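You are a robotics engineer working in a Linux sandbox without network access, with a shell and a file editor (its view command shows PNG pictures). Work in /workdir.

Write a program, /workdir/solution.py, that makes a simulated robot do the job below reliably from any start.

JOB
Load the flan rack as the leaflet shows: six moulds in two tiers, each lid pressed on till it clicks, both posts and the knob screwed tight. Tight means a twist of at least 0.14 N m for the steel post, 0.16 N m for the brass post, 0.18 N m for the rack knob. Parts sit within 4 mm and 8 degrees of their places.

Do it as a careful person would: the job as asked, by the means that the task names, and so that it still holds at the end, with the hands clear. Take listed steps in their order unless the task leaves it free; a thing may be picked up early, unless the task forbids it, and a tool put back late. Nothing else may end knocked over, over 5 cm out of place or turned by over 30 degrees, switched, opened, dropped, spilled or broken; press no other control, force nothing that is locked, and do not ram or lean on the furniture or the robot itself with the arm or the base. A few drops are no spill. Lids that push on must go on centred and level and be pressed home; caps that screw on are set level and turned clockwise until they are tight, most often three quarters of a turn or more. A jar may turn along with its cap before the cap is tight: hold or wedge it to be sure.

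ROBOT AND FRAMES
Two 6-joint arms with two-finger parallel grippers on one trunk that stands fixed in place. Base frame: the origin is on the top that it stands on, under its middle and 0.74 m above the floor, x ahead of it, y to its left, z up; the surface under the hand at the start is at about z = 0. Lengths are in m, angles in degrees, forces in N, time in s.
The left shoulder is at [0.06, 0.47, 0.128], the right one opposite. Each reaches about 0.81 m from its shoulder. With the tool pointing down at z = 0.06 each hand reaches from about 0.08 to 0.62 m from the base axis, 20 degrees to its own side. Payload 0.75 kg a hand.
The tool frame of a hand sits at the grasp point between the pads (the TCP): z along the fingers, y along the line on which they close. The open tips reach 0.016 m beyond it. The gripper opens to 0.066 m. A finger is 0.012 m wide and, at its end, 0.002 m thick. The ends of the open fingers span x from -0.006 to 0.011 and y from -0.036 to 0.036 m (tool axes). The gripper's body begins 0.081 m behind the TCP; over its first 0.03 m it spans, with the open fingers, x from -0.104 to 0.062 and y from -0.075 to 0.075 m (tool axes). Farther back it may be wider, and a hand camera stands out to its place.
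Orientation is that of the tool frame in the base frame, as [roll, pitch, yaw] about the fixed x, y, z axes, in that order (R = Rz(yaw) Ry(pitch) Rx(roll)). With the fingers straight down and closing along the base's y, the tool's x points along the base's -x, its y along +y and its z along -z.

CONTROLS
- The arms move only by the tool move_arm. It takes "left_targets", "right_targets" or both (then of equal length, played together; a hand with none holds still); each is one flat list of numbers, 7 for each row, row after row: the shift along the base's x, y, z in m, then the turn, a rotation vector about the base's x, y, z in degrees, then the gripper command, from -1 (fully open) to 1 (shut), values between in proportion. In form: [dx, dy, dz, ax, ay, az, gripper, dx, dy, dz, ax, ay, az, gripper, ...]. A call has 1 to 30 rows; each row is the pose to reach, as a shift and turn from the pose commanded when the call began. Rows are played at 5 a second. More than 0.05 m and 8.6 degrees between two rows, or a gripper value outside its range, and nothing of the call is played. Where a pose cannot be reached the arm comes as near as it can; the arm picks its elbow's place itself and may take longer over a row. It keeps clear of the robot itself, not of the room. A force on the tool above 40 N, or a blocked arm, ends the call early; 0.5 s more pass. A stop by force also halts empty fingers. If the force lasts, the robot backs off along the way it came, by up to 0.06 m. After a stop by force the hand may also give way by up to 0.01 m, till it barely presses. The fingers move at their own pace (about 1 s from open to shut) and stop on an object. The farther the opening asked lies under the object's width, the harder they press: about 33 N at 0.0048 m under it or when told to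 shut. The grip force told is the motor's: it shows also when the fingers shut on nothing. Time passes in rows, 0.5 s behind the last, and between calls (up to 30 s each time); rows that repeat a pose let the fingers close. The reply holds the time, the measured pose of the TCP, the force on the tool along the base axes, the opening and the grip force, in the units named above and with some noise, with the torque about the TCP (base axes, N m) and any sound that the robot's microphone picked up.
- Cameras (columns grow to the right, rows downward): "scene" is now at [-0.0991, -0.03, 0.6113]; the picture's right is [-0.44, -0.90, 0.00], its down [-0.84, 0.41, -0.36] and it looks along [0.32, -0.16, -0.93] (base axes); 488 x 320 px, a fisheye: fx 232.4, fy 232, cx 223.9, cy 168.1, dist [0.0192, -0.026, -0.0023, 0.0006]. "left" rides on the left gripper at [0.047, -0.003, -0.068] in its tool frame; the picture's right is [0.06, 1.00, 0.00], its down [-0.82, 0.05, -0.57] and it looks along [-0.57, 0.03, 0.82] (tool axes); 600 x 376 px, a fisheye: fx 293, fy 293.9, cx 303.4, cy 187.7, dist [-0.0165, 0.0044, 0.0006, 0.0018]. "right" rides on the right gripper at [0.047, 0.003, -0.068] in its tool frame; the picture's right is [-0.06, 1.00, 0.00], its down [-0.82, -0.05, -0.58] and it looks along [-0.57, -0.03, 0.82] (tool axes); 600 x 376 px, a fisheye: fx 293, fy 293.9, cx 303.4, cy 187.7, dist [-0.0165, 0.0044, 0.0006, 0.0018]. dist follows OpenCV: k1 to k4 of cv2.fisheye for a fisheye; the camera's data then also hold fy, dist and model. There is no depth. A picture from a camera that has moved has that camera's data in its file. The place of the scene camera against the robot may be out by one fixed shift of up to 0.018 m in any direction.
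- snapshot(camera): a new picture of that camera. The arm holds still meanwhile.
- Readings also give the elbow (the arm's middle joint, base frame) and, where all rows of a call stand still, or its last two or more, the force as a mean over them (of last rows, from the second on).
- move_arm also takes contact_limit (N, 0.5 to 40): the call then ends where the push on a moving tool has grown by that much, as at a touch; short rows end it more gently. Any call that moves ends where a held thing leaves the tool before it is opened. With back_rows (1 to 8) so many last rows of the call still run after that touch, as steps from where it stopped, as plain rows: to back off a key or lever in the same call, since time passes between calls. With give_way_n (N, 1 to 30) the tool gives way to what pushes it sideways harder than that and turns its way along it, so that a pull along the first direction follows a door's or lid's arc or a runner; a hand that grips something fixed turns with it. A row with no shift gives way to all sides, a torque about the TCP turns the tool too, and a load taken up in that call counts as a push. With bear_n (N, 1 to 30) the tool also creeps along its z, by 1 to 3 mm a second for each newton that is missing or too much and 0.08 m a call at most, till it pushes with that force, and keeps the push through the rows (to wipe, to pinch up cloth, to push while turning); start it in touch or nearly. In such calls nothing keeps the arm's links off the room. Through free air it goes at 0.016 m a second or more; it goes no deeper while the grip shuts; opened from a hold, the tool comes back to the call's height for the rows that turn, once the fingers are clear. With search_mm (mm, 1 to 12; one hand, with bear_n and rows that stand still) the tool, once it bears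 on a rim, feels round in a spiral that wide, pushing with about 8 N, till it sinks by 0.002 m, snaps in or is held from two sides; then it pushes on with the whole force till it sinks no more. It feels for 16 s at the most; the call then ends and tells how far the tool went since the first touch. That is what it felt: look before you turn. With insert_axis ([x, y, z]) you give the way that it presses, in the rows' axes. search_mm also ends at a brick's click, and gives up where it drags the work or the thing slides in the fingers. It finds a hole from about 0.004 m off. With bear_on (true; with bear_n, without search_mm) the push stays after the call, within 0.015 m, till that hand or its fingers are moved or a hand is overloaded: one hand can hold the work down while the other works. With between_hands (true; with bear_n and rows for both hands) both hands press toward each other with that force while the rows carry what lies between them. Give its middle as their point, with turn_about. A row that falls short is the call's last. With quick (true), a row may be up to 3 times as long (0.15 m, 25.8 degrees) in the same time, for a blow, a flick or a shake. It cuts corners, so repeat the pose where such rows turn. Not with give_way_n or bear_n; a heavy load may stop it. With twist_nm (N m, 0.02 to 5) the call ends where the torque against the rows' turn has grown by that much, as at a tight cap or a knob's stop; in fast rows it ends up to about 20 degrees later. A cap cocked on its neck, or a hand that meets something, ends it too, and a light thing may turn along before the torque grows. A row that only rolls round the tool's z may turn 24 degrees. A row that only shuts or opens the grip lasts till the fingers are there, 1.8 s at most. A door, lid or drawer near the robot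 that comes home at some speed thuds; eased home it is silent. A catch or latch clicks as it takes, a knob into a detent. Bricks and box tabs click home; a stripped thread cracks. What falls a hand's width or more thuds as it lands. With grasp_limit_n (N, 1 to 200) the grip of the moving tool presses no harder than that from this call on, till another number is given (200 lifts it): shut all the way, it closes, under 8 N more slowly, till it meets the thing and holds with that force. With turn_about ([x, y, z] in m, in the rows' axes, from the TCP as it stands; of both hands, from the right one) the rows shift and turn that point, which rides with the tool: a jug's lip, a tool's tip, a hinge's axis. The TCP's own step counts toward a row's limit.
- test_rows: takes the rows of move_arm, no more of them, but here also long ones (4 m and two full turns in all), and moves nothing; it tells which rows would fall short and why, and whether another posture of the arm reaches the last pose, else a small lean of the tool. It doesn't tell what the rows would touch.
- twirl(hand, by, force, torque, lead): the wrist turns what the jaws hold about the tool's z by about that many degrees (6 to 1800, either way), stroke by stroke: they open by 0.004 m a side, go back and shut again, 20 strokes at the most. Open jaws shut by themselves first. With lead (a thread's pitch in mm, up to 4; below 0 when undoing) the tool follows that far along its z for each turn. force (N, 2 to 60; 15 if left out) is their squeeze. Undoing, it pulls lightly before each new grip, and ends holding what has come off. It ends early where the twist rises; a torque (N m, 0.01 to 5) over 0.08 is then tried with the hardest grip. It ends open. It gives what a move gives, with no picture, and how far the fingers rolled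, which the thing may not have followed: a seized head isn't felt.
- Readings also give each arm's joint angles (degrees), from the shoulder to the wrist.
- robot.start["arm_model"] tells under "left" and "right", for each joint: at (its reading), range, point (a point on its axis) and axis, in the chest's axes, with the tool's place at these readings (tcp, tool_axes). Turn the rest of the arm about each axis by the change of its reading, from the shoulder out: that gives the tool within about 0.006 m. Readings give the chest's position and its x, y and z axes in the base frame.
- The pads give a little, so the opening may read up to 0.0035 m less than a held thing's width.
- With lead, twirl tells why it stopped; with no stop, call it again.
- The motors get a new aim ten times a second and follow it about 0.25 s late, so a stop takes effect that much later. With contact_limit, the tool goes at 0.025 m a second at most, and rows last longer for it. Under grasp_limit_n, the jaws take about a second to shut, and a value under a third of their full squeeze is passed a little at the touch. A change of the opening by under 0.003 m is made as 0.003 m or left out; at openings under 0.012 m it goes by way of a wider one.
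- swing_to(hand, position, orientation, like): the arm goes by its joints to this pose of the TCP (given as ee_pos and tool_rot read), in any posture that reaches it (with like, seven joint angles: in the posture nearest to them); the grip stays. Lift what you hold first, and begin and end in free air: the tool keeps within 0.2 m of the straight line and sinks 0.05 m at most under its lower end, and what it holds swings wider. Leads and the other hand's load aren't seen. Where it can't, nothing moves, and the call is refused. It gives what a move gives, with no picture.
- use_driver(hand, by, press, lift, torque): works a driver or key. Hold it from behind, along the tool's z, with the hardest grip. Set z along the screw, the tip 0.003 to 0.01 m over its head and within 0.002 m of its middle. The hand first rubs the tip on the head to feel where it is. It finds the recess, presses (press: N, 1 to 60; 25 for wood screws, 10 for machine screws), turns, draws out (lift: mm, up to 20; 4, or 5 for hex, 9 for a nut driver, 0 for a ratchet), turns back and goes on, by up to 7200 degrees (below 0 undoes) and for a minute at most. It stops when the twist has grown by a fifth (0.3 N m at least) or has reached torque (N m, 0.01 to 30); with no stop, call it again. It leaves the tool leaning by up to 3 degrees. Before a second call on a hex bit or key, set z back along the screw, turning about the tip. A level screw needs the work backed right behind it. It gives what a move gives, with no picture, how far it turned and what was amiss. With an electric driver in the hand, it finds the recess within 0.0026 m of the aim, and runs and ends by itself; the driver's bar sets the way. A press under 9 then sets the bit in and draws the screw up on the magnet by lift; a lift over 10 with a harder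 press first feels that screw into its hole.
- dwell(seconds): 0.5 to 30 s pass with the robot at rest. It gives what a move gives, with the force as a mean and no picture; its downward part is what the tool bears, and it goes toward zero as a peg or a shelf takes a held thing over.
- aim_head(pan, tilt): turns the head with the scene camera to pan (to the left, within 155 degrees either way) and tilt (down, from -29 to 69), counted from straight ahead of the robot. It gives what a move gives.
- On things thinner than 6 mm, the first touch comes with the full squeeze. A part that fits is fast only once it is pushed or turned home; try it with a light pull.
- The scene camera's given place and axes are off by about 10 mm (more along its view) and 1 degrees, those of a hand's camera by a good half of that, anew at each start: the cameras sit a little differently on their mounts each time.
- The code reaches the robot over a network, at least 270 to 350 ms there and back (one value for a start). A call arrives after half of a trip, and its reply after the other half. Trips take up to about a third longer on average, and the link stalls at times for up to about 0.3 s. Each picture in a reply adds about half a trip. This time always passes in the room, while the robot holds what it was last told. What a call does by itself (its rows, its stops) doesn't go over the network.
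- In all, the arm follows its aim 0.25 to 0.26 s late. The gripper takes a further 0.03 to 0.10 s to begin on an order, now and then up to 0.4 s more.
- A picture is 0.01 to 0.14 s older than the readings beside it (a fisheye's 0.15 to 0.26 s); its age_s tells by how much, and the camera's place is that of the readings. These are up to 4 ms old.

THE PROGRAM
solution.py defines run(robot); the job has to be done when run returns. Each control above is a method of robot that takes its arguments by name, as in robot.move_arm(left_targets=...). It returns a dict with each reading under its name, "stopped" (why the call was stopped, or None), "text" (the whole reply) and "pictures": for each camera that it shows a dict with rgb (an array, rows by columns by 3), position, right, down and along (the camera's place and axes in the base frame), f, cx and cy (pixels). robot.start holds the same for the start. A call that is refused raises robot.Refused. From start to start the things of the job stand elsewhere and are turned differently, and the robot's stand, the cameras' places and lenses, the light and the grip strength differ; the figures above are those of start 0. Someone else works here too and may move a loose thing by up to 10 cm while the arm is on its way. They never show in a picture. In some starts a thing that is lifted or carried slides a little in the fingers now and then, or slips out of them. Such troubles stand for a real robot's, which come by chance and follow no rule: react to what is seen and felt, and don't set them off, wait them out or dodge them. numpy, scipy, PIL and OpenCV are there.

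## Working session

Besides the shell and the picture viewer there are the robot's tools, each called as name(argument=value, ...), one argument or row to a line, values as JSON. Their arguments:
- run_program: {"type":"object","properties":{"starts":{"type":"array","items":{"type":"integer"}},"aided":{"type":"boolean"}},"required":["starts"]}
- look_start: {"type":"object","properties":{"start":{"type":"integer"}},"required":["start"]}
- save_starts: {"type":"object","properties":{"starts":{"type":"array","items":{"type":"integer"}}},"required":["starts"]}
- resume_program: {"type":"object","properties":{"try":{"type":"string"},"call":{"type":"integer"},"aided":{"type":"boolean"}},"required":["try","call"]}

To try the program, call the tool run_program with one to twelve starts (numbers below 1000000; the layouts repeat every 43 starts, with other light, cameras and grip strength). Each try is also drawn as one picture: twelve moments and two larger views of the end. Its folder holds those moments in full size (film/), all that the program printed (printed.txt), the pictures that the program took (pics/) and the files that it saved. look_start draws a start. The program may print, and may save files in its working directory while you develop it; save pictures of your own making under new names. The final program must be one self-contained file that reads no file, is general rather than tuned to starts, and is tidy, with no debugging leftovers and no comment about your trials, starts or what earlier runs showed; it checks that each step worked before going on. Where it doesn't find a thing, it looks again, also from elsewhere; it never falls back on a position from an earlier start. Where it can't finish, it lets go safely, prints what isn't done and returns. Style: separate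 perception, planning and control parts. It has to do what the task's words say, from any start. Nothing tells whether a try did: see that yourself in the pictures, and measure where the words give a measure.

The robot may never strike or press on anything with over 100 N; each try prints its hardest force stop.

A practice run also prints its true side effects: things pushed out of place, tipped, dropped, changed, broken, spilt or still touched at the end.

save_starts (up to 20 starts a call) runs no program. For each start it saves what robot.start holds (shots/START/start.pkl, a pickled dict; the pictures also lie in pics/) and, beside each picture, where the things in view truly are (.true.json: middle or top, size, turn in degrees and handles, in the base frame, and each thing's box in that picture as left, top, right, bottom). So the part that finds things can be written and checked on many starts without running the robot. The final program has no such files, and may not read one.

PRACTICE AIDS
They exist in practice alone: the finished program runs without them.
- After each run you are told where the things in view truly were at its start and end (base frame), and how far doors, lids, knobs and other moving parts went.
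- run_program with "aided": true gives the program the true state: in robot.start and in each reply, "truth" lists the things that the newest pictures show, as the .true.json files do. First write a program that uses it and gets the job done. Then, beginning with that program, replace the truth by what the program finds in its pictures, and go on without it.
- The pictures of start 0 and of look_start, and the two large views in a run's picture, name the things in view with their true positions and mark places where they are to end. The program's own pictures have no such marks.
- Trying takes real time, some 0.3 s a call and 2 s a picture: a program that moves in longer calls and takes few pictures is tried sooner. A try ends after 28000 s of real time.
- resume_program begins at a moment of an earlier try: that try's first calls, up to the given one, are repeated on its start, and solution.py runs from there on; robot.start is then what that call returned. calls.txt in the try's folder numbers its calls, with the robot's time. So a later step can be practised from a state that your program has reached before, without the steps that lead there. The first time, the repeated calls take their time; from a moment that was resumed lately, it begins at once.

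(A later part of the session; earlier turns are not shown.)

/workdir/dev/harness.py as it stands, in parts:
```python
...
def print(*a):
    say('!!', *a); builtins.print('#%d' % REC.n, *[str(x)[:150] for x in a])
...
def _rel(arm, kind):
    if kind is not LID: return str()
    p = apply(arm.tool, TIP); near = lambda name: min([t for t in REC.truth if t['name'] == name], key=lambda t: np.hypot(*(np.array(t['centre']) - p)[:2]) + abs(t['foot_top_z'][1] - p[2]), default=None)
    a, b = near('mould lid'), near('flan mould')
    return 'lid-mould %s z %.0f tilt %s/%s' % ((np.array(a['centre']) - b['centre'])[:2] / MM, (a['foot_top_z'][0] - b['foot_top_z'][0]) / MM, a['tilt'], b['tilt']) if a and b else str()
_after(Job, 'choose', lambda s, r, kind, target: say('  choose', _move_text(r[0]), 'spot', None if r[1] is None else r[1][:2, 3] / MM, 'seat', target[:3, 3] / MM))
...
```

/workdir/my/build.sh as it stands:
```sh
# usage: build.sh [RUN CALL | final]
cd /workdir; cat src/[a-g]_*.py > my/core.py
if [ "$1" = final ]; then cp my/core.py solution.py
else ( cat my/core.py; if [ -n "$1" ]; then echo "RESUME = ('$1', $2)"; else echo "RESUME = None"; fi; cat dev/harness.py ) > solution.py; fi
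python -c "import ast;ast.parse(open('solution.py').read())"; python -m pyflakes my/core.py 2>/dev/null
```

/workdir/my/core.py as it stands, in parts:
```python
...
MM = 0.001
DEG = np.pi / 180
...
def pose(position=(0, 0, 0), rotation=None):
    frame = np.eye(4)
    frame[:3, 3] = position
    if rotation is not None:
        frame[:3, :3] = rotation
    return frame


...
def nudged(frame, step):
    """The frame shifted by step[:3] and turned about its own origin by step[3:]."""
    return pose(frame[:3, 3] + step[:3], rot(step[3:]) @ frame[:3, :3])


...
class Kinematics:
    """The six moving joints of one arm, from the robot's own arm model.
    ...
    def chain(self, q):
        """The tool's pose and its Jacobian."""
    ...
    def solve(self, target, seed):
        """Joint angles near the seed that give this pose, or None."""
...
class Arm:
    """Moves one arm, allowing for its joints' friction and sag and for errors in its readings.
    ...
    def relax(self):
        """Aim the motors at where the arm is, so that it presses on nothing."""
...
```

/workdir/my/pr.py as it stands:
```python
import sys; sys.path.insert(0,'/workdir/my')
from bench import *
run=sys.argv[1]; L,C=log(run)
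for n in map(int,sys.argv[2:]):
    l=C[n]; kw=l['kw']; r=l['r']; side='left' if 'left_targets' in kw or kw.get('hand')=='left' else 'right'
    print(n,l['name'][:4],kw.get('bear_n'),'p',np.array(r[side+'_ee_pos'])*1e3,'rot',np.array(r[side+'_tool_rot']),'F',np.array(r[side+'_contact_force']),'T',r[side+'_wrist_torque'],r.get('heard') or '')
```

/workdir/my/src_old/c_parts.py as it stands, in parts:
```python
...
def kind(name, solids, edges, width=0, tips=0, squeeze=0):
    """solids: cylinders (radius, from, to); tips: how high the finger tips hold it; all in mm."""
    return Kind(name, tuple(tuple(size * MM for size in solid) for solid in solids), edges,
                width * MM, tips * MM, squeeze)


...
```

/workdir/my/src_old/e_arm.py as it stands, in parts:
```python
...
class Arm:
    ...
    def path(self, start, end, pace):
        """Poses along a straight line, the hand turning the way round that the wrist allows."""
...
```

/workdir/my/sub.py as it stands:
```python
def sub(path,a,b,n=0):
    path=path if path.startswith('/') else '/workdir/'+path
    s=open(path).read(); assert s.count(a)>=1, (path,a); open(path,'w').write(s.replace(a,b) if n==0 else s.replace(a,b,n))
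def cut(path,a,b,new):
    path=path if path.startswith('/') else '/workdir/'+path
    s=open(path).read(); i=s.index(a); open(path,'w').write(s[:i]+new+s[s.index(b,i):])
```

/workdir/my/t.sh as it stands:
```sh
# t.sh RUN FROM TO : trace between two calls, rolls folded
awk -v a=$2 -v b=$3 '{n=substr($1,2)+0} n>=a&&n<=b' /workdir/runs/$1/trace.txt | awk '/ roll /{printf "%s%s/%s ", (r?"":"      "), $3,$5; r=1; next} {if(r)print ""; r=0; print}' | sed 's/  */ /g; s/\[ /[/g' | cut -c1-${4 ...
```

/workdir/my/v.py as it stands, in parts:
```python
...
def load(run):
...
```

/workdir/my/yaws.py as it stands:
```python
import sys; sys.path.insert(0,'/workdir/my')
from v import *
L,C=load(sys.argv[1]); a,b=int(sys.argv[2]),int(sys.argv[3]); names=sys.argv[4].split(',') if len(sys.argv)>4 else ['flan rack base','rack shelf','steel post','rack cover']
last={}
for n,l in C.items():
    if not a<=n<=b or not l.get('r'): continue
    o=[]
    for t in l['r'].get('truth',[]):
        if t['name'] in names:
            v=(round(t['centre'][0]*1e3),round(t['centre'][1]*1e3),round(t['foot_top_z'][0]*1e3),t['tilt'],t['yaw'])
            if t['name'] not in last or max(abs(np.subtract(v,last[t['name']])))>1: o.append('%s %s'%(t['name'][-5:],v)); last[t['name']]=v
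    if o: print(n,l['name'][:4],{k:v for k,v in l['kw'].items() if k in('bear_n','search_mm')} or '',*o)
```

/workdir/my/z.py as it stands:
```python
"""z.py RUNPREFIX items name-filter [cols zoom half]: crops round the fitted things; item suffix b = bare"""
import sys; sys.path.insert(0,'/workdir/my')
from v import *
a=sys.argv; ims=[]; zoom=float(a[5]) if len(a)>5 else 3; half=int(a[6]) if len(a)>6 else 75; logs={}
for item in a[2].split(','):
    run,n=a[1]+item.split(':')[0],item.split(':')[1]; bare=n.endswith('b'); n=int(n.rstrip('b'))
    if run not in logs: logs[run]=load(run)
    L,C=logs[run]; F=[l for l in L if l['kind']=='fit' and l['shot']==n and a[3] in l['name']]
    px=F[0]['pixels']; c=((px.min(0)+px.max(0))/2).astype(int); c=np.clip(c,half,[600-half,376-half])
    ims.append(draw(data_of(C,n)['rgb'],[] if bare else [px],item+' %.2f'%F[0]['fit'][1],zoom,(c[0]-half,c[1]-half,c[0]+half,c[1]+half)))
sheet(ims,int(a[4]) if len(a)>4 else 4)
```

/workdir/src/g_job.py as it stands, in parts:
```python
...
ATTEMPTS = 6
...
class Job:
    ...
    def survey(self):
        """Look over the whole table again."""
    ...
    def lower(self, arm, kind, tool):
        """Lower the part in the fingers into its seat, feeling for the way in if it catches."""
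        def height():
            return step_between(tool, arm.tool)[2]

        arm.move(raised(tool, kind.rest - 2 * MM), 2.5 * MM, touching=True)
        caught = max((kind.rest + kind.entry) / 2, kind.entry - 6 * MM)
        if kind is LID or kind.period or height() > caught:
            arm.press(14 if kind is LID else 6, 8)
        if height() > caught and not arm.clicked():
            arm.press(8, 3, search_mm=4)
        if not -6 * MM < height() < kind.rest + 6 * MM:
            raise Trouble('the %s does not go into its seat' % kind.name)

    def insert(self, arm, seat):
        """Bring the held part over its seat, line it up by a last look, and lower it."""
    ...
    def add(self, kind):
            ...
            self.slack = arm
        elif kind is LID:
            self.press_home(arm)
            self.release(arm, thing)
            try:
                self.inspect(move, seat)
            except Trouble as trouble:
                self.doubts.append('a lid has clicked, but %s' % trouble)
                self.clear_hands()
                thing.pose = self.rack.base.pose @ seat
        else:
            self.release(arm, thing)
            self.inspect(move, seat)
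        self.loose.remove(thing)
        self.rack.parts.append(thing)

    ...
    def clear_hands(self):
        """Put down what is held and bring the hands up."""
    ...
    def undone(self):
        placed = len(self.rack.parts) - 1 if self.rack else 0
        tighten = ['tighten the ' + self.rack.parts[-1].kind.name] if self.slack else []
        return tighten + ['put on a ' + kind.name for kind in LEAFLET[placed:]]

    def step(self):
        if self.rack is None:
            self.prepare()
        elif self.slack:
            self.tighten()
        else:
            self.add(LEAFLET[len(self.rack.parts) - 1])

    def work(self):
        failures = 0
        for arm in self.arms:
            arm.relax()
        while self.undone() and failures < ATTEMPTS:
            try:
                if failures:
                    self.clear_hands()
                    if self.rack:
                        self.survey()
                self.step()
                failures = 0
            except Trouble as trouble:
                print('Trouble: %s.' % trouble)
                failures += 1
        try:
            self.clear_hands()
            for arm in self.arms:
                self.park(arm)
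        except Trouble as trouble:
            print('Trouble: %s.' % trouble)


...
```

```bash
cd /workdir && python - <<'E'
import sys; sys.path.insert(0,'my')
from sub import sub,cut
P='src/g_job.py'
sub(P,"if not -6 * MM < height() < kind.rest + 6 * MM:","if not -6 * MM < height() < min(caught + 1.5 * MM, kind.rest + 6 * MM):")
cut(P,"    def work(self)","        try:\n            self.clear_hands()\n            for arm","""    def work(self):
        \"\"\"Go step by step. After any trouble, clear the hands and look over the table before trying again.\"\"\"
        failures, in_order = 0, True
        for arm in self.arms:
            arm.relax()
        while self.undone() and failures < ATTEMPTS:
            before = len(self.undone())
            try:
                if not in_order:
                    self.clear_hands()
                    if self.rack:
                        self.survey()
                self.step()
                failures, in_order = failures if len(self.undone()) == before else 0, True
            except Trouble as trouble:
                print('Trouble: %s.' % trouble)
                failures, in_order = failures + 1, False
""")
E
sh my/build.sh
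```

```text
(no output)
```

run_program(
  starts=[3,5,12,16],
  aided=true,
)

```text
start 3: the program ran to its end; ended at 1344 s after 705 calls; force stops 0; side effects: none; picture: runs/011_start3/film.png
truly, at the start (base frame, m): flan rack base middle [0.379, -0.065, 0.013], turned 3.0 degrees; flan mould middle [0.233, 0.34, 0.027], turned -90.0 degrees; flan mould middle [0.233, 0.25, 0.027], turned -90.0 degrees; flan mould middle [0.22, 0.157, 0.027], turned 129.0 degrees; flan mould middle [0.298, 0.1, 0.027], turned -90.0 degrees; flan mould middle [0.385, 0.089, 0.027], turned -136.0 degrees; flan mould middle [0.468, 0.1, 0.027], turned -90.0 degrees; rack shelf middle [0.406, 0.282, 0.013], turned -90.0 degrees; rack cover middle [0.406, -0.422, 0.013], turned -90.0 degrees; mould lid middle [0.233, -0.48, 0.017], turned -90.0 degrees; mould lid middle [0.233, -0.39, 0.017], turned -90.0 degrees; mould lid middle [0.053, -0.198, 0.011], turned 118.0 degrees; mould lid middle [0.298, -0.24, 0.017], turned -90.0 degrees; mould lid middle [0.384, -0.24, 0.017], turned -90.0 degrees; mould lid middle [0.468, -0.24, 0.017], turned -90.0 degrees; steel post middle [0.312, 0.168, 0.052], turned -90.0 degrees
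truly, at the end (base frame, m): flan rack base middle [0.377, -0.069, 0.013], turned 2.0 degrees; flan mould middle [0.233, 0.34, 0.027], turned -90.0 degrees; flan mould middle [0.379, -0.124, 0.035], turned -138.0 degrees; flan mould middle [0.22, 0.157, 0.027], turned 129.0 degrees; flan mould middle [0.328, -0.042, 0.035], turned -156.0 degrees; flan mould middle [0.468, 0.1, 0.027], turned -90.0 degrees; rack shelf middle [0.377, -0.069, 0.091], turned 123.0 degrees; rack cover middle [0.406, -0.422, 0.013], turned -90.0 degrees; mould lid middle [0.233, -0.48, 0.017], turned -90.0 degrees; mould lid middle [0.328, -0.042, 0.062], turned -45.0 degrees; mould lid middle [0.379, -0.124, 0.062], turned -88.0 degrees; mould lid middle [0.384, -0.24, 0.017], turned -90.0 degrees; mould lid middle [0.468, -0.24, 0.017], turned -90.0 degrees; steel post middle [0.377, -0.069, 0.06], turned -81.0 degrees; brass post middle [0.381, -0.01, 0.087], turned 170.0 degrees; rack knob middle [0.418, -0.3, 0.021], turned -90.0 degrees
#502 Trouble: the brass post is not on its stud.
#542 Trouble: the brass post is not on its stud.
#582 Trouble: the brass post is not on its stud.
#622 Trouble: the brass post is not on its stud.
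#662 Trouble: the brass post is not on its stud.
#702 Trouble: the brass post is not on its stud.
#705 Not done: tighten the brass post, put on a mould, put on a mould, put on a mould, put on a lid, put on a lid, put on a lid, put on a cover, put on a k

start 5: the program ran to its end; ended at 1901 s after 1118 calls; force stops 0; side effects: none; picture: runs/011_start5/film.png
truly, at the start (base frame, m): flan rack base middle [0.273, -0.067, 0.013], turned -92.0 degrees; flan mould middle [0.233, 0.34, 0.027], turned -90.0 degrees; flan mould middle [0.233, 0.25, 0.027], turned -90.0 degrees; flan mould middle [0.165, 0.136, 0.021], turned -113.0 degrees; flan mould middle [0.298, 0.1, 0.027], turned -90.0 degrees; flan mould middle [0.385, 0.13, 0.027], turned -22.0 degrees; flan mould middle [0.468, 0.1, 0.027], turned -90.0 degrees; rack shelf middle [0.378, 0.287, 0.013], turned -88.0 degrees; rack cover middle [0.406, -0.422, 0.013], turned -90.0 degrees; mould lid middle [0.233, -0.48, 0.017], turned -90.0 degrees; mould lid middle [0.233, -0.39, 0.017], turned -90.0 degrees; mould lid middle [0.123, -0.343, 0.011], turned -64.0 degrees; mould lid middle [0.298, -0.24, 0.017], turned -90.0 degrees; mould lid middle [0.384, -0.24, 0.017], turned -90.0 degrees; mould lid middle [0.468, -0.24, 0.017], turned -90.0 degrees; steel post middle [0.312, 0.168, 0.052], turned -90.0 degrees
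truly, at the end (base frame, m): flan rack base middle [0.276, -0.071, 0.013], turned -107.0 degrees; flan mould middle [0.222, -0.055, 0.035], turned -133.0 degrees; flan mould middle [0.317, -0.033, 0.035], turned -117.0 degrees; flan mould middle [0.289, -0.126, 0.035], turned -161.0 degrees; flan mould middle [0.319, -0.036, 0.106], turned -119.0 degrees; flan mould middle [0.285, -0.127, 0.106], turned -63.0 degrees; flan mould middle [0.223, -0.052, 0.106], turned -139.0 degrees; rack shelf middle [0.276, -0.072, 0.089], turned -111.0 degrees; rack cover middle [0.276, -0.071, 0.16], turned -58.0 degrees; mould lid middle [0.285, -0.127, 0.132], turned -62.0 degrees; mould lid middle [0.223, -0.052, 0.132], turned -63.0 degrees; mould lid middle [0.222, -0.055, 0.062], turned -85.0 degrees; mould lid middle [0.289, -0.126, 0.062], turned -89.0 degrees; mould lid middle [0.319, -0.036, 0.132], turned -39.0 degrees; brass post middle [0.276, -0.071, 0.136], turned -92.0 degrees; rack knob middle [0.276, -0.071, 0.181], turned -84.0 degrees
#557 Trouble: the brass post is not on its stud.
#1118 The rack is loaded.

start 12: the program ran to its end; ended at 2154 s after 1134 calls; force stops 0; side effects: none; picture: runs/011_start12/film.png
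truly, at the start (base frame, m): flan rack base middle [0.257, -0.118, 0.013], turned 82.0 degrees; flan mould middle [0.233, 0.29, 0.027], turned -90.0 degrees; flan mould middle [0.233, 0.2, 0.027], turned -90.0 degrees; flan mould middle [0.158, 0.131, 0.021], turned -3.0 degrees; flan mould middle [0.298, 0.05, 0.027], turned -90.0 degrees; flan mould middle [0.387, 0.061, 0.027], turned -103.0 degrees; flan mould middle [0.468, 0.05, 0.027], turned -90.0 degrees; rack shelf middle [0.406, 0.232, 0.013], turned -90.0 degrees; rack cover middle [0.406, -0.472, 0.013], turned -90.0 degrees; mould lid middle [0.233, -0.53, 0.017], turned -90.0 degrees; mould lid middle [0.233, -0.44, 0.017], turned -90.0 degrees; mould lid middle [0.132, -0.354, 0.011], turned 91.0 degrees; mould lid middle [0.298, -0.29, 0.017], turned -90.0 degrees; mould lid middle [0.384, -0.29, 0.017], turned -90.0 degrees; mould lid middle [0.468, -0.29, 0.017], turned -90.0 degrees; steel post middle [0.312, 0.118, 0.052], turned -90.0 degrees
truly, at the end (base frame, m): flan rack base middle [0.259, -0.123, 0.013], turned 79.0 degrees; flan mould middle [0.241, -0.072, 0.106], turned -121.0 degrees; flan mould middle [0.241, -0.07, 0.035], turned -112.0 degrees; flan mould middle [0.222, -0.165, 0.035], turned -18.0 degrees; flan mould middle [0.315, -0.135, 0.106], turned 175.0 degrees; flan mould middle [0.223, -0.167, 0.106], turned 180.0 degrees; rack shelf middle [0.259, -0.124, 0.089], turned -161.0 degrees; rack cover middle [0.259, -0.123, 0.16], turned -11.0 degrees; mould lid middle [0.314, -0.134, 0.062], turned -20.0 degrees; mould lid middle [0.222, -0.165, 0.062], turned -22.0 degrees; mould lid middle [0.223, -0.167, 0.132], turned 49.0 degrees; mould lid middle [0.241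, -0.07, 0.062], turned -70.0 degrees; mould lid middle [0.241, -0.072, 0.132], turned 18.0 degrees; brass post middle [0.259, -0.123, 0.136], turned 156.0 degrees; rack knob middle [0.259, -0.183, 0.17], turned -150.0 degrees; lid tray middle [0.348, -0.41, 0.006], turned -90.0 degrees
#814 Trouble: the fingers do not get round the lid.
#931 Trouble: the knob is not on its stud.
#971 Trouble: the knob is not on its stud.
#1011 Trouble: the knob is not on its stud.
#1051 Trouble: the knob is not on its stud.
#1091 Trouble: the knob is not on its stud.
#1131 Trouble: the knob is not on its stud.
#1134 Not done: tighten the knob.

start 16: the program ran to its end; ended at 1026 s after 480 calls; force stops 0; side effects: none; picture: runs/011_start16/film.png
truly, at the start (base frame, m): flan rack base middle [0.324, -0.065, 0.013], turned -87.0 degrees; flan mould middle [0.157, 0.253, 0.021], turned -178.0 degrees; flan mould middle [0.245, 0.228, 0.027], turned 179.0 degrees; flan mould middle [0.233, 0.16, 0.027], turned -90.0 degrees; flan mould middle [0.307, 0.089, 0.027], turned 88.0 degrees; flan mould middle [0.384, 0.1, 0.027], turned -90.0 degrees; flan mould middle [0.468, 0.1, 0.027], turned -90.0 degrees; rack shelf middle [0.406, 0.282, 0.013], turned -90.0 degrees; rack cover middle [0.39, -0.429, 0.013], turned 177.0 degrees; mould lid middle [0.233, -0.48, 0.017], turned -90.0 degrees; mould lid middle [0.233, -0.39, 0.017], turned -90.0 degrees; mould lid middle [0.085, -0.203, 0.011], turned 37.0 degrees; mould lid middle [0.298, -0.24, 0.017], turned -90.0 degrees; mould lid middle [0.384, -0.24, 0.017], turned -90.0 degrees; mould lid middle [0.468, -0.24, 0.017], turned -90.0 degrees; steel post middle [0.312, 0.168, 0.052], turned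 -90.0 degrees
truly, at the end (base frame, m): flan rack base middle [0.324, -0.065, 0.013], turned -87.0 degrees; flan mould middle [0.268, -0.068, 0.035], turned -172.0 degrees; flan mould middle [0.245, 0.228, 0.027], turned 179.0 degrees; flan mould middle [0.233, 0.16, 0.027], turned -90.0 degrees; flan mould middle [0.355, -0.112, 0.035], turned 87.0 degrees; flan mould middle [0.349, -0.015, 0.035], turned -97.0 degrees; flan mould middle [0.468, 0.1, 0.027], turned -90.0 degrees; rack shelf middle [0.406, 0.282, 0.013], turned -90.0 degrees; rack cover middle [0.39, -0.429, 0.013], turned 177.0 degrees; mould lid middle [0.233, -0.48, 0.017], turned -90.0 degrees; mould lid middle [0.355, -0.112, 0.062], turned -76.0 degrees; mould lid middle [0.349, -0.015, 0.062], turned 40.0 degrees; mould lid middle [0.298, -0.24, 0.017], turned -90.0 degrees; mould lid middle [0.268, -0.068, 0.062], turned -54.0 degrees; mould lid middle [0.468, -0.24, 0.017], turned -90.0 degrees; steel post middle [0.384, -0.054, 0.024], turned 85.0 degrees
#277 Trouble: the steel post is not on its stud.
#317 Trouble: the steel post is not on its stud.
#357 Trouble: the steel post is not on its stud.
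#397 Trouble: the steel post is not on its stud.
#437 Trouble: the steel post is not on its stud.
#477 Trouble: the steel post is not on its stud.
#480 Not done: tighten the steel post, put on a shelf, put on a brass post, put on a mould, put on a mould, put on a mould, put on a lid, put on a lid, put
```

```bash
cd /workdir; for a in "3 455 503" "16 250 278" "12 905 932" "5 530 558"; do set -- $a; echo "== $1"; sh my/t.sh 011_start$1 $2 $3 170 | grep -v "settle\|choose" | tail -14; done
```

```text
== 3
#474 === t 852 cpu 57 put on a brass post 9
#476 sight_rack rack shot 476 sup 0.82 286 d [-0. 0.7 0.5] [0.1 0.4 0. ]
#476 preview seat shift [0. 0. 0.]
#478 sight brass post shot 478 sup 0.68 73 d [4.5 2.5 -6. ] [-0.4 -0.1 -0. ]
#480 sight brass post shot 480 sup 0.69 77 d [-0.6 0.3 1.1] [-0.3 0.1 0. ]
#485 shut gap 18.10 N 33.40
#486 took right brass post at [317. -306.2 1.1] lean 0 yaw 30 cost 0 
#488 sight_held brass post shot 488 sup 0.52 34 d [1.2 1. -1.3] [-1.5 -0.1 0. ]
#488 sight_rack rack shot 488 sup 0.83 174 d [0.3 -0.4 -0.1] [-0.1 -0.1 0.1]
#494 lowered [0.8 0. 2.9] [] 
#495 === t 894 cpu 59 tighten the brass post 9
 -102/-0.10 -102/-0.10 -102/-0.06 
#502 sight brass post shot 502 sup 0.13 13 d [6.5 4.7 3.1] [-0.4 -0.4 -0. ]
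#502 !! Trouble: the brass post is not on its stud.
== 16
#258 shut gap 18.10 N 33.20
#259 took right steel post at [145.2 56.4 -0.7] lean 0 yaw 80 cost 43 true [146. 56.] z 17.0 tilt 1 yaw -120.0
#261 sight_held steel post shot 261 sup 0.66 47 d [-1.4 1.1 -0.2] [-0.3 1.1 0. ]
#261 sight_rack rack shot 261 sup 0.49 73 d [0.3 -0. 0.2] [0.1 -0.2 -0.1]
#268 press 6 {} z 84.85
#269 > move_arm the right tool went since the first touch: [-0.0044, 0.0088, -0.0019]
#269 press 8 {'search_mm': 4} z 82.83
#269 lowered [-2.8 7.7 7.6] [] 
#270 === t 546 cpu 42 tighten the steel post 11
 -81/-0.12 -81/-0.11 -81/-0.11 
#277 sight steel post shot 277 sup 0.19 21 d [1.9 2.2 -4.2] [-0.3 -1. 0. ]
#277 !! Trouble: the steel post is not on its stud.
== 12
#912 shut gap 32.40 N 16.30
#913 took right knob at [414. -350.4 6.1] lean 0 yaw 20 cost 0 
#915 sight_held knob shot 915 sup 0.73 30 d [-0.2 0.9 -1.2] [1.5 -1. -0. ]
#915 sight_rack rack shot 915 sup 0.83 91 d [-0.1 0.2 -0.3] [0. -0. 0.1]
#922 press 6 {} z 204.50
#923 > move_arm the right tool went since the first touch: [0.003, 0.0079, -0.0076] | stopped in row 3 (right hand): it sank and bears again, or is held from two sides; t
#923 press 8 {'search_mm': 4} z 196.99
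#923 lowered [4. 10.1 1.2] [] 
#924 === t 1721 cpu 82 tighten the knob 1
 -103/-0.06 -103/-0.07 -103/-0.09 
#931 sight knob shot 931 sup 0.00 0 d [-2. -6. 4.5] [0. 0. 0.]
#931 !! Trouble: the knob is not on its stud.
== 5
#534 shut gap 18.10 N 29.70
#534 regrip h -0.04 N 40 | plate true [277. -74.] z 82.0 tilt 0 yaw -98.0 r 1.0 ang 38.0 dyaw 0.0 base [277. -75.] -98.0
 20/0.13 20/0.07 20/0.13 20/0.09 20/0.07 20/0.13 20/0.06 20/0.12 20/0.07 20/0.10 20/0.06 20/0.09 20/0.11 20/0.09 20/0.07 20/0.14 
#550 wound 0.00 idle 0.09
 -107/-0.38 -107/-0.02 -107/-0.23 
#557 sight brass post shot 557 sup 0.31 32 d [-6.1 2.3 0.8] [1.9 -1.3 -0. ]
#557 !! Trouble: the brass post is not on its stud.
```

```bash
cd /workdir && python my/v.py 011_start 3:488,3:502,16:261,16:277,12:915,5:557 3 0.85; python my/pr.py 011_start16 262 263 264 265 266 267 268 269 270 | cut -c1-130;  python my/yaws.py 011_start16 259 277 'steel post,flan rack base'
```

```text
262 move None p [321.4 -62.7  96. ] rot [-179.5    2.7  -60.3] F [ 6.6  8.9 -0.9] T [-0.02, 0.09, 0.1] 
263 move None p [320.  -62.3  94.3] rot [-179.4    2.5  -60. ] F [ 7.1  9.4 -1. ] T [-0.03, 0.13, 0.05] 
264 move None p [319.6 -62.3  94.3] rot [-179.5    2.5  -60. ] F [ 6.   8.5 -1.5] T [0.06, -0.08, -0.03] 
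265 move None p [319.6 -62.5  94.3] rot [-179.5    2.5  -60. ] F [ 4.9  8.2 -3.4] T [0.01, -0.08, -0.11] 
266 move None p [320.6 -63.5  94.6] rot [-179.8    2.9  -59.9] F [ 5.8 10.3 -1.8] T [-0.05, -0.01, -0.07] 
267 move None p [322.5 -64.   88.6] rot [-179.2    3.   -60.3] F [  3.3   3.7  12.1] T [-0.43, 0.25, 0.15] 
268 move 6 p [322.5 -64.   88.7] rot [-179.2    3.   -60.3] F [ 1.2  0.5  8.7] T [-0.22, 0.13, 0.15] 
269 move 8 p [318.  -55.2  86.7] rot [-179.1    2.9  -61.5] F [-0.9 -1.2 12. ] T [-0.44, 0.12, 0.02] 
270 move None p [333.7 -67.6  85.1] rot [177.1  -2.7 153.9] F [ 6.4  7.1  8.5] T [-0.07, 0.05, 0.09] 
259 move   base (324, -65, 0, 0, -87.0)  post (146, 56, 17, 1, -120.0)
260 move   post (325, -64, 45, 1, -76.0)
262 move   post (325, -65, 33, 0, -76.0)
265 move   post (323, -65, 32, 1, -76.0)
267 move   post (326, -67, 26, 0, -76.0)
269 move {'bear_n': 8, 'search_mm': 4}  post (322, -58, 24, 12, -87.0)
270 move   post (336, -70, 23, 18, 129.0)
272 move   post (384, -54, 10, 90, 85.0)
```

View /workdir/my/a.png

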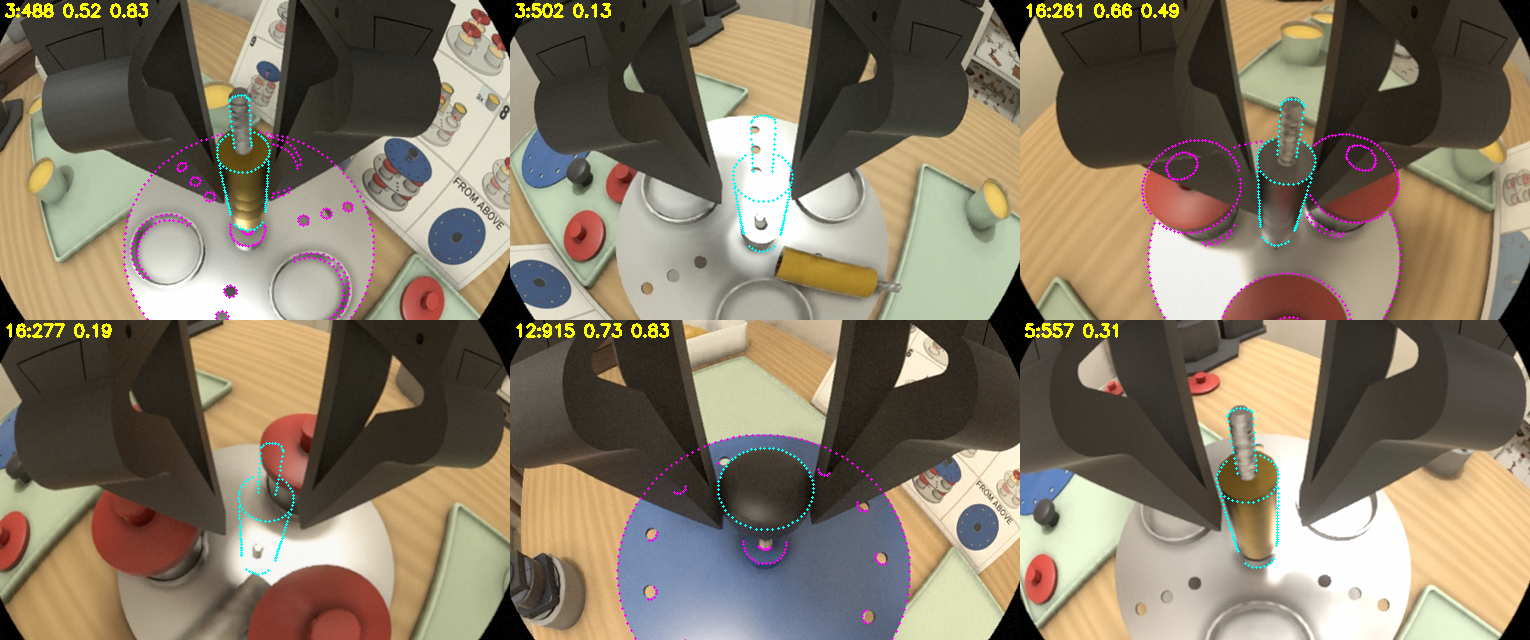

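```bash
cd /workdir && python my/pr.py 011_start3 489 492 493 494 495 | cut -c1-130;  python my/yaws.py 011_start3 474 502 'brass post,rack shelf'; python my/pr.py 011_start12 916 919 920 921 922 923| cut -c1-130;  python my/yaws.py 011_start12 905 931 'rack knob,rack cover'; for s in 3 5 12 16; do echo == $s; grep -h -B6 "lowered" runs/011_start$s/trace.txt | grep "lowered\|before" | sed 's/  */ /g; s/\[ /[/g; s/lid-mould//' | cut -c1-90 | awk '/before/{b=$0; sub(/^#[0-9]+ before/,"",b); next} {print $0, (b? " <- " b:""); b=""}' | cut -c1-170; done
```

```text
489 move None p [375.3 -72.9 166.1] rot [-180.     0.7 -127.9] F [  9.1  13.4   1.9] T [-0.04, 0.12, -0.07] 
492 move None p [379.4 -70.9 162.4] rot [ 180.     0.8 -128.1] F [-3.2 -4.8 -1.3] T [-0.02, 0.1, 0.13] 
493 move None p [379.2 -71.  163.1] rot [-180.     0.6 -128. ] F [ -8.3 -10.8  -5.3] T [0.09, -0.07, -0.1] 
494 move None p [379.3 -70.6 151.6] rot [ 180.     0.8 -127.9] F [  9.9  11.3   2.6] T [-0.03, 0.11, -0.07] 
495 move None p [378.3 -66.5 152.6] rot [ 178.4    1.5   87.8] F [ -7.8 -11.1  -5.7] T [0.01, -0.13, 0.09] 
474 snap  shelf (377, -68, 82, 0, 123.0)
497 move  shelf (377, -69, 67, 8, 123.0)
916 move None p [ 253.3 -128.3  217.1] rot [ 175.7   -2.  -124.6] F [-1.1 -2.3  0.8] T [0.11, -0.06, 0.07] 
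919 move None p [ 254.8 -124.1  212.1] rot [ 175.6   -2.4 -124.4] F [ 6.3  8.   1.5] T [-0.13, 0.02, 0.04] 
920 move None p [ 254.7 -125.4  213.2] rot [ 175.8   -2.4 -124.4] F [ 6.3  9.2  1.6] T [0.08, 0.03, 0.08] 
921 move None p [ 256.1 -122.6  207.2] rot [ 176.    -1.4 -124.6] F [  4.8   5.   13.9] T [-0.1, -0.09, 0.07] 
922 move 6 p [ 255.8 -123.   207.2] rot [ 176.    -1.5 -124.6] F [ 2.2  2.2  9.3] T [0.1, -0.23, 0.06] 
923 move 8 p [ 258.7 -115.5  199.7] rot [ 176.1   -1.7 -124.9] F [ 3.9  5.8  5.4] T [-0.25, 0.03, -0.02] 
905 move  cover (259, -123, 153, 0, -10.0)
923 move {'bear_n': 8, 'search_mm': 4} cover (259, -122, 151, 1, -10.0)
924 move  cover (259, -123, 153, 0, -11.0)
== 3
#75 lowered [0.4 0.3 -0.9] []  
#119 lowered [-0.4 0.6 0.1] []  
#140 lowered [0.4 0.2 -0.5] []  
#166 lowered [0.3 1.3 1. ] []  [0. 1.] z 37 tilt 1/0  <-  [0.7 -0.4 9. ]  [2. 0.] z 46 tilt 0/0
#195 lowered [0.8 1.1 -0.6] []  [0. 1.] z 37 tilt 1/0  <-  [0.4 1.3 10.6]  [0. 1.] z 49 tilt 1/0
#224 lowered [0.1 1.1 0.2] []  [0. 0.] z 37 tilt 1/0  <-  [0.1 -0.9 7. ]  [0. -1.] z 44 tilt 0/0
#270 lowered [-0.5 0.1 2.2] []  
#449 lowered [0.4 0.4 1.3] []  
#469 lowered [-0.3 0.1 0.5] []  
#494 lowered [0.8 0. 2.9] []  
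== 5
#70 lowered [0.2 -0.6 0.2] []  
#111 lowered [0. 0.2 0. ] []  
#136 lowered [-0.3 0.3 -0.7] []  
#164 lowered [0.5 1.7 0.1] []  [1. 0.] z 38 tilt 0/0  <-  [1.3 0.4 6.7]  [1. -1.] z 43 tilt 1/0
#193 lowered [0.8 0.8 -0.8] ['snap']  [0. 0.] z 37 tilt 1/0  <-  [-1.1 -0.1 8.6]  [-1. -1.] z 46 tilt 0/0
#225 lowered [0.3 0.4 -1.4] ['snap']  [0. 0.] z 37 tilt 0/0  <-  [0.4 0.2 8.7]  [0. 0.] z 47 tilt 0/0
#271 lowered [-3.6 8.8 6. ] []  
#435 lowered [0.3 -1. 0.8] []  
#463 lowered [0.1 -0.4 3.7] []  
#702 lowered [0. -1.3 -1.2] []  
#750 lowered [0.1 0.8 0.2] []  
#778 lowered [0.1 -0.7 1.7] []  
#803 lowered [0.3 1. 0.3] []  [1. 1.] z 37 tilt 2/0  <-  [0.1 -0.5 9.6]  [-1. -1.] z 46 tilt 1/0
#832 lowered [0.6 0.2 -0.2] []  [0. 1.] z 38 tilt 0/0  <-  [0.5 -1.4 8.9]  [0. -1.] z 46 tilt 1/0
#859 lowered [0. 0.7 0.2] []  [0. 0.] z 39 tilt 0/0  <-  [-0.5 -0.2 8.9]  [0. -1.] z 45 tilt 1/0
#890 lowered [1.1 0.1 -1.2] []  
#918 lowered [-2.1 -2. -3.1] []  
== 12
#73 lowered [0.5 -0.2 0.9] []  
#98 lowered [-0.7 0.9 -0.3] []  
#128 lowered [0.5 0.8 -0.3] []  
#154 lowered [-0.2 -1.6 0.9] ['snap']  [0. -1.] z 37 tilt 2/2  <-  [-0. -0.1 9.4]  [-1. 0.] z 46 tilt 0/0
#181 lowered [1.3 1.6 0.2] []  [0. 0.] z 38 tilt 0/0  <-  [-0.3 0.1 8.8]  [-1. -1.] z 46 tilt 1/0
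#216 lowered [-1.2 -0.5 -0.4] []  [-1. 0.] z 38 tilt 1/0  <-  [0.2 -1.8 8.7]  [-1. -2.] z 46 tilt 1/0
#270 lowered [0.5 3.8 6.4] []  
#438 lowered [-1.1 2.9 -0.1] []  
#460 lowered [0.3 0. -0.4] []  
#487 lowered [1.9 3.4 4.4] []  
#672 lowered [0.1 0.9 -1.1] []  
#697 lowered [0.7 0. 0.6] []  
#747 lowered [0.6 -0.2 0.7] []  
#769 lowered [0.8 0.5 0.4] []  [0. 0.] z 38 tilt 1/0  <-  [-0.4 -0.3 8.2]  [-1. -1.] z 45 tilt 1/0
#794 lowered [0.4 1.2 0.3] []  [0. 1.] z 38 tilt 1/0  <-  [-0.1 -0.2 10. ]  [-1. 0.] z 46 tilt 1/0
#866 lowered [-0.4 -0.8 -0.9] []  [-1. 0.] z 38 tilt 1/0  <-  [0.6 -0.6 9.9]  [0. -1.] z 47 tilt 2/0
#892 lowered [-0.2 1.6 -1.4] []  
#923 lowered [4. 10.1 1.2] []  
== 16
#79 lowered [-0.2 0.1 -0.7] []  
#105 lowered [-0.6 0.5 0.9] []  
#132 lowered [-0.5 0.6 0.6] []  
#156 lowered [0.9 1.7 0.4] []  [0. 1.] z 38 tilt 0/0  <-  [0.1 -0.1 9.5]  [-1. 0.] z 46 tilt 1/0
#185 lowered [0.9 2.4 -0.8] []  [1. 0.] z 37 tilt 2/0  <-  [0.4 -0.1 9.8]  [0. -2.] z 47 tilt 1/0
#214 lowered [0.9 1.2 -1. ] []  [1. 0.] z 37 tilt 1/0  <-  [-0.4 1.5 10.3]  [-1. 1.] z 48 tilt 1/0
#269 lowered [-2.8 7.7 7.6] []  
```

```bash
cd /workdir && cat > my/aims.py <<'E'
import sys; sys.path.insert(0,'/workdir/my')
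from bench import *
def aims(run):
    """per call: n, side, aim joints, q, rows, reply, options"""
    L,C=load(run); st=L[0]['r']; K={s:Kinematics(st['arm_model'][s],np.array(st['chest position'])) for s in('left','right')}; cmd={}; out=[]
    for n,l in C.items():
        r,kw=l.get('r'),l['kw']
        if not r or l['name'] not in('move_arm','swing_to'): continue
        s=kw.get('hand') or ('left' if 'left_targets' in kw else 'right'); kin=K[s]
        T=pose(r[s+'_ee_pos'],Rotation.from_euler('xyz',r[s+'_tool_rot'],degrees=True).as_matrix()); seed=np.array(r[s+'_joint angles'])[Kinematics.JOINTS]*DEG
        q=kin.solve(T,seed); rows=None
        if l['name']=='swing_to': cmd[s]=pose(kw['position'],Rotation.from_euler('xyz',kw['orientation'],degrees=True).as_matrix())
        else:
            rows=np.array(kw[s+'_targets']).reshape(-1,7)
            if cmd.get(s) is not None: cmd[s]=nudged(cmd[s],np.r_[rows[-1,:3],rows[-1,3:6]*DEG])
            if r['stopped'] or 'bear_n' in kw or 'out of reach' in r['text']: cmd[s]=None
        a=kin.solve(cmd[s],q) if cmd.get(s) is not None and q is not None else None
        out.append(dict(n=n,side=s,aim=a,q=q,rows=rows,r=r,kw=kw,kin=kin,seed=seed))
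    return out
if __name__=='__main__':
    np.set_printoptions(precision=2,suppress=True,linewidth=200,sign=' ',floatmode='fixed')
    for it in sys.argv[2:]:
        s,a,b=map(int,it.split(':')); A=aims(sys.argv[1]+str(s)); print('==',it)
        for p,x in zip(A,A[1:]):
            if a<=x['n']<=b and x['aim'] is not None and p['aim'] is not None:
                sag=-x['kin'].chain(x['q'])[1][2]*Arm.SAG
                print(x['n'],len(x['rows']),'daim',(x['aim']-p['aim'])[:5]/DEG,'dq',(x['q']-p['q'])[:5]/DEG,'lag',(x['aim']+sag-x['q'])[:5]/DEG)
E
python my/aims.py 011_start 16:260:267 3:487:494 12:914:921
```

```text
== 16:260:267
260 13 daim [-24.31 -10.81  17.63   0.37  -4.96] dq [-24.09 -12.66  16.78   0.23  -4.96] lag [-0.20  0.69  0.12  0.10  0.18]
262 6 daim [ 0.79 -1.30  2.51 -1.06 -2.90] dq [ 0.23  0.04  2.21 -0.86 -2.64] lag [ 0.35 -0.64  0.41 -0.10 -0.08]
263 2 daim [ 0.07 -0.06  0.30  0.00 -0.26] dq [ 0.26  0.01  0.32 -0.23 -0.33] lag [ 0.16 -0.71  0.39  0.13 -0.01]
264 2 daim [-0.41 -0.06 -0.00  0.19  0.23] dq [ 0.02  0.02 -0.03  0.05  0.10] lag [-0.26 -0.79  0.42  0.27  0.12]
265 2 daim [-0.21 -0.08 -0.00  0.14 -0.00] dq [-0.01 -0.03  0.05  0.00 -0.02] lag [-0.46 -0.84  0.36  0.41  0.14]
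266 2 daim [-0.20 -0.05 -0.00  0.14 -0.00] dq [-0.37 -0.00 -0.04  0.52  0.16] lag [-0.29 -0.89  0.40  0.03 -0.02]
267 8 daim [ 0.49  1.91  1.34 -0.38 -2.25] dq [-0.14  0.04  1.13 -0.17 -1.76] lag [ 0.34  0.98  0.61 -0.18 -0.51]
== 3:487:494
487 15 daim [ 18.86  35.49 -71.55   0.30  35.97] dq [ 18.54  36.38 -72.68   0.33  36.35] lag [ 0.35 -0.90  0.76  0.02 -0.32]
489 5 daim [-0.83 -3.54  6.11  0.92 -4.15] dq [-0.20 -3.24  6.11  0.81 -4.17] lag [-0.28 -1.22  0.77  0.13 -0.30]
490 2 daim [-0.14  1.86 -1.69  0.05  0.00] dq [-0.09  0.22 -0.60  0.01 -0.22] lag [-0.33  0.42 -0.31  0.17 -0.08]
491 2 daim [-0.05  0.74 -0.38 -0.00  0.29] dq [-0.11  0.58 -0.14  0.19  0.17] lag [-0.28  0.59 -0.56 -0.02  0.05]
492 2 daim [ 0.37  0.17 -0.25 -0.15  0.07] dq [-0.02  0.16 -0.17 -0.20 -0.09] lag [ 0.11  0.61 -0.64  0.03  0.21]
493 2 daim [ 0.12  0.00 -0.08 -0.00  0.16] dq [ 0.01  0.14 -0.37 -0.00  0.43] lag [ 0.22  0.47 -0.35  0.03 -0.06]
494 8 daim [ 0.05 -1.32  3.20  0.16 -2.44] dq [ 0.02 -0.14  2.44  0.00 -2.50] lag [ 0.25 -0.71  0.41  0.19 -0.00]
== 12:914:921
914 17 daim [ 41.99  -3.60 -26.33   0.21  30.57] dq [ 41.79  -3.61 -27.49   0.06  30.81] lag [ 0.27 -0.48  0.77  0.10 -0.22]
916 5 daim [-0.63  1.32  0.31  0.16  0.76] dq [-0.27  0.29  0.81  0.28  0.38] lag [-0.09  0.54  0.26 -0.02  0.16]
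917 2 daim [ 0.39  1.02 -0.84 -0.14  0.08] dq [ 0.04  0.98 -0.06 -0.14  0.08] lag [ 0.26  0.59 -0.52 -0.02  0.17]
918 2 daim [ 0.10 -0.00 -0.44 -0.00  0.00] dq [ 0.03  0.22 -0.77 -0.14  0.29] lag [ 0.33  0.37 -0.19  0.12 -0.12]
919 2 daim [ 0.06 -0.91  0.80  0.17 -0.29] dq [ 0.00 -0.04  0.26  0.39 -0.54] lag [ 0.39 -0.50  0.36 -0.10  0.13]
920 2 daim [ 0.06 -0.26  0.16 -0.22  0.29] dq [ 0.01 -0.23  0.08 -0.20  0.15] lag [ 0.43 -0.54  0.44 -0.12  0.27]
921 8 daim [ 0.03  1.29  2.03 -0.02 -2.27] dq [ 0.16 -0.05  1.18 -0.24 -2.14] lag [ 0.30  0.81  1.30  0.10  0.14]
```

```bash
cd /workdir && grep -h "took right \(lid\|brass\|knob\)" runs/011_start{3,5,12}/trace.txt runs/010_start{0,7}/trace.txt | sed 's/  */ /g' | cut -c1-62 | awk '/brass|knob/||NR%3==0'; python my/pr.py 011_start3 485 | cut -c1-60; python my/pr.py 011_start5 453 454 455| cut -c1-60; python my/yaws.py 011_start3 266 272 'steel post'; python my/z.py 011_start 3:480,3:488,5:457 brass 3 2.7 92
```

```text
#215 took right lid at [ 236.8 -388.6 6.2] lean 0 yaw 20 cost 
#486 took right brass post at [ 317. -306.2 1.1] lean 0 yaw 30
#184 took right lid at [ 386.5 -236.2 6.4] lean 0 yaw 40 cost 
#455 took right brass post at [ 315.2 -304.3 3. ] lean 0 yaw 3
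#795 took right lid at [ 470.3 -237.1 4.7] lean 0 yaw -0 cost 
#908 took right knob at [ 418.5 -298.4 6.5] lean 0 yaw 30 cost
#206 took right lid at [ 232. -441.5 4.6] lean 0 yaw 10 cost 7
#477 took right brass post at [ 311.3 -359.1 1.2] lean 0 yaw 2
#789 took right lid at [ 466.1 -289.3 4.7] lean 4 yaw -0 cost 
#913 took right knob at [ 414. -350.4 6.1] lean 0 yaw 20 cost 
#201 took right lid at [ 270.6 -232.2 5.8] lean 0 yaw 50 cost 
#306 took right lid at [ 235.7 -390.3 5.9] lean 0 yaw 20 cost 
#482 took right brass post at [ 314.7 -308.1 4.1] lean 0 yaw 3
#813 took right lid at [ 388.3 -241.7 5.9] lean 0 yaw 30 cost 
#919 took right lid at [ 470.8 -240.1 5.9] lean 4 yaw -0 cost 
#220 took right lid at [ 227.9 -302.9 7. ] lean 0 yaw 40 cost 
#435 took right brass post at [ 307.5 -311.4 3. ] lean 0 yaw 3
485 move None p [ 313.8 -307.4   51.4] rot [-179.1   -0.6 -1
453 move None p [ 313.2 -306.7   53.4] rot [-178.9   -0.1 -1
454 move None p [ 313.5 -306.5   53.5] rot [-178.8    0.  -1
455 move None p [ 313.4 -307.1   75.8] rot [-178.8    0.  -1
266 move   post (220, 5, 19, 1, -110.0)
267 move   post (378, -64, 44, 1, -87.0)
269 move   post (380, -65, 32, 0, -88.0)
270 move   post (379, -65, 18, 0, -87.0)
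271 move   post (380, -65, 18, 0, 129.0)
```

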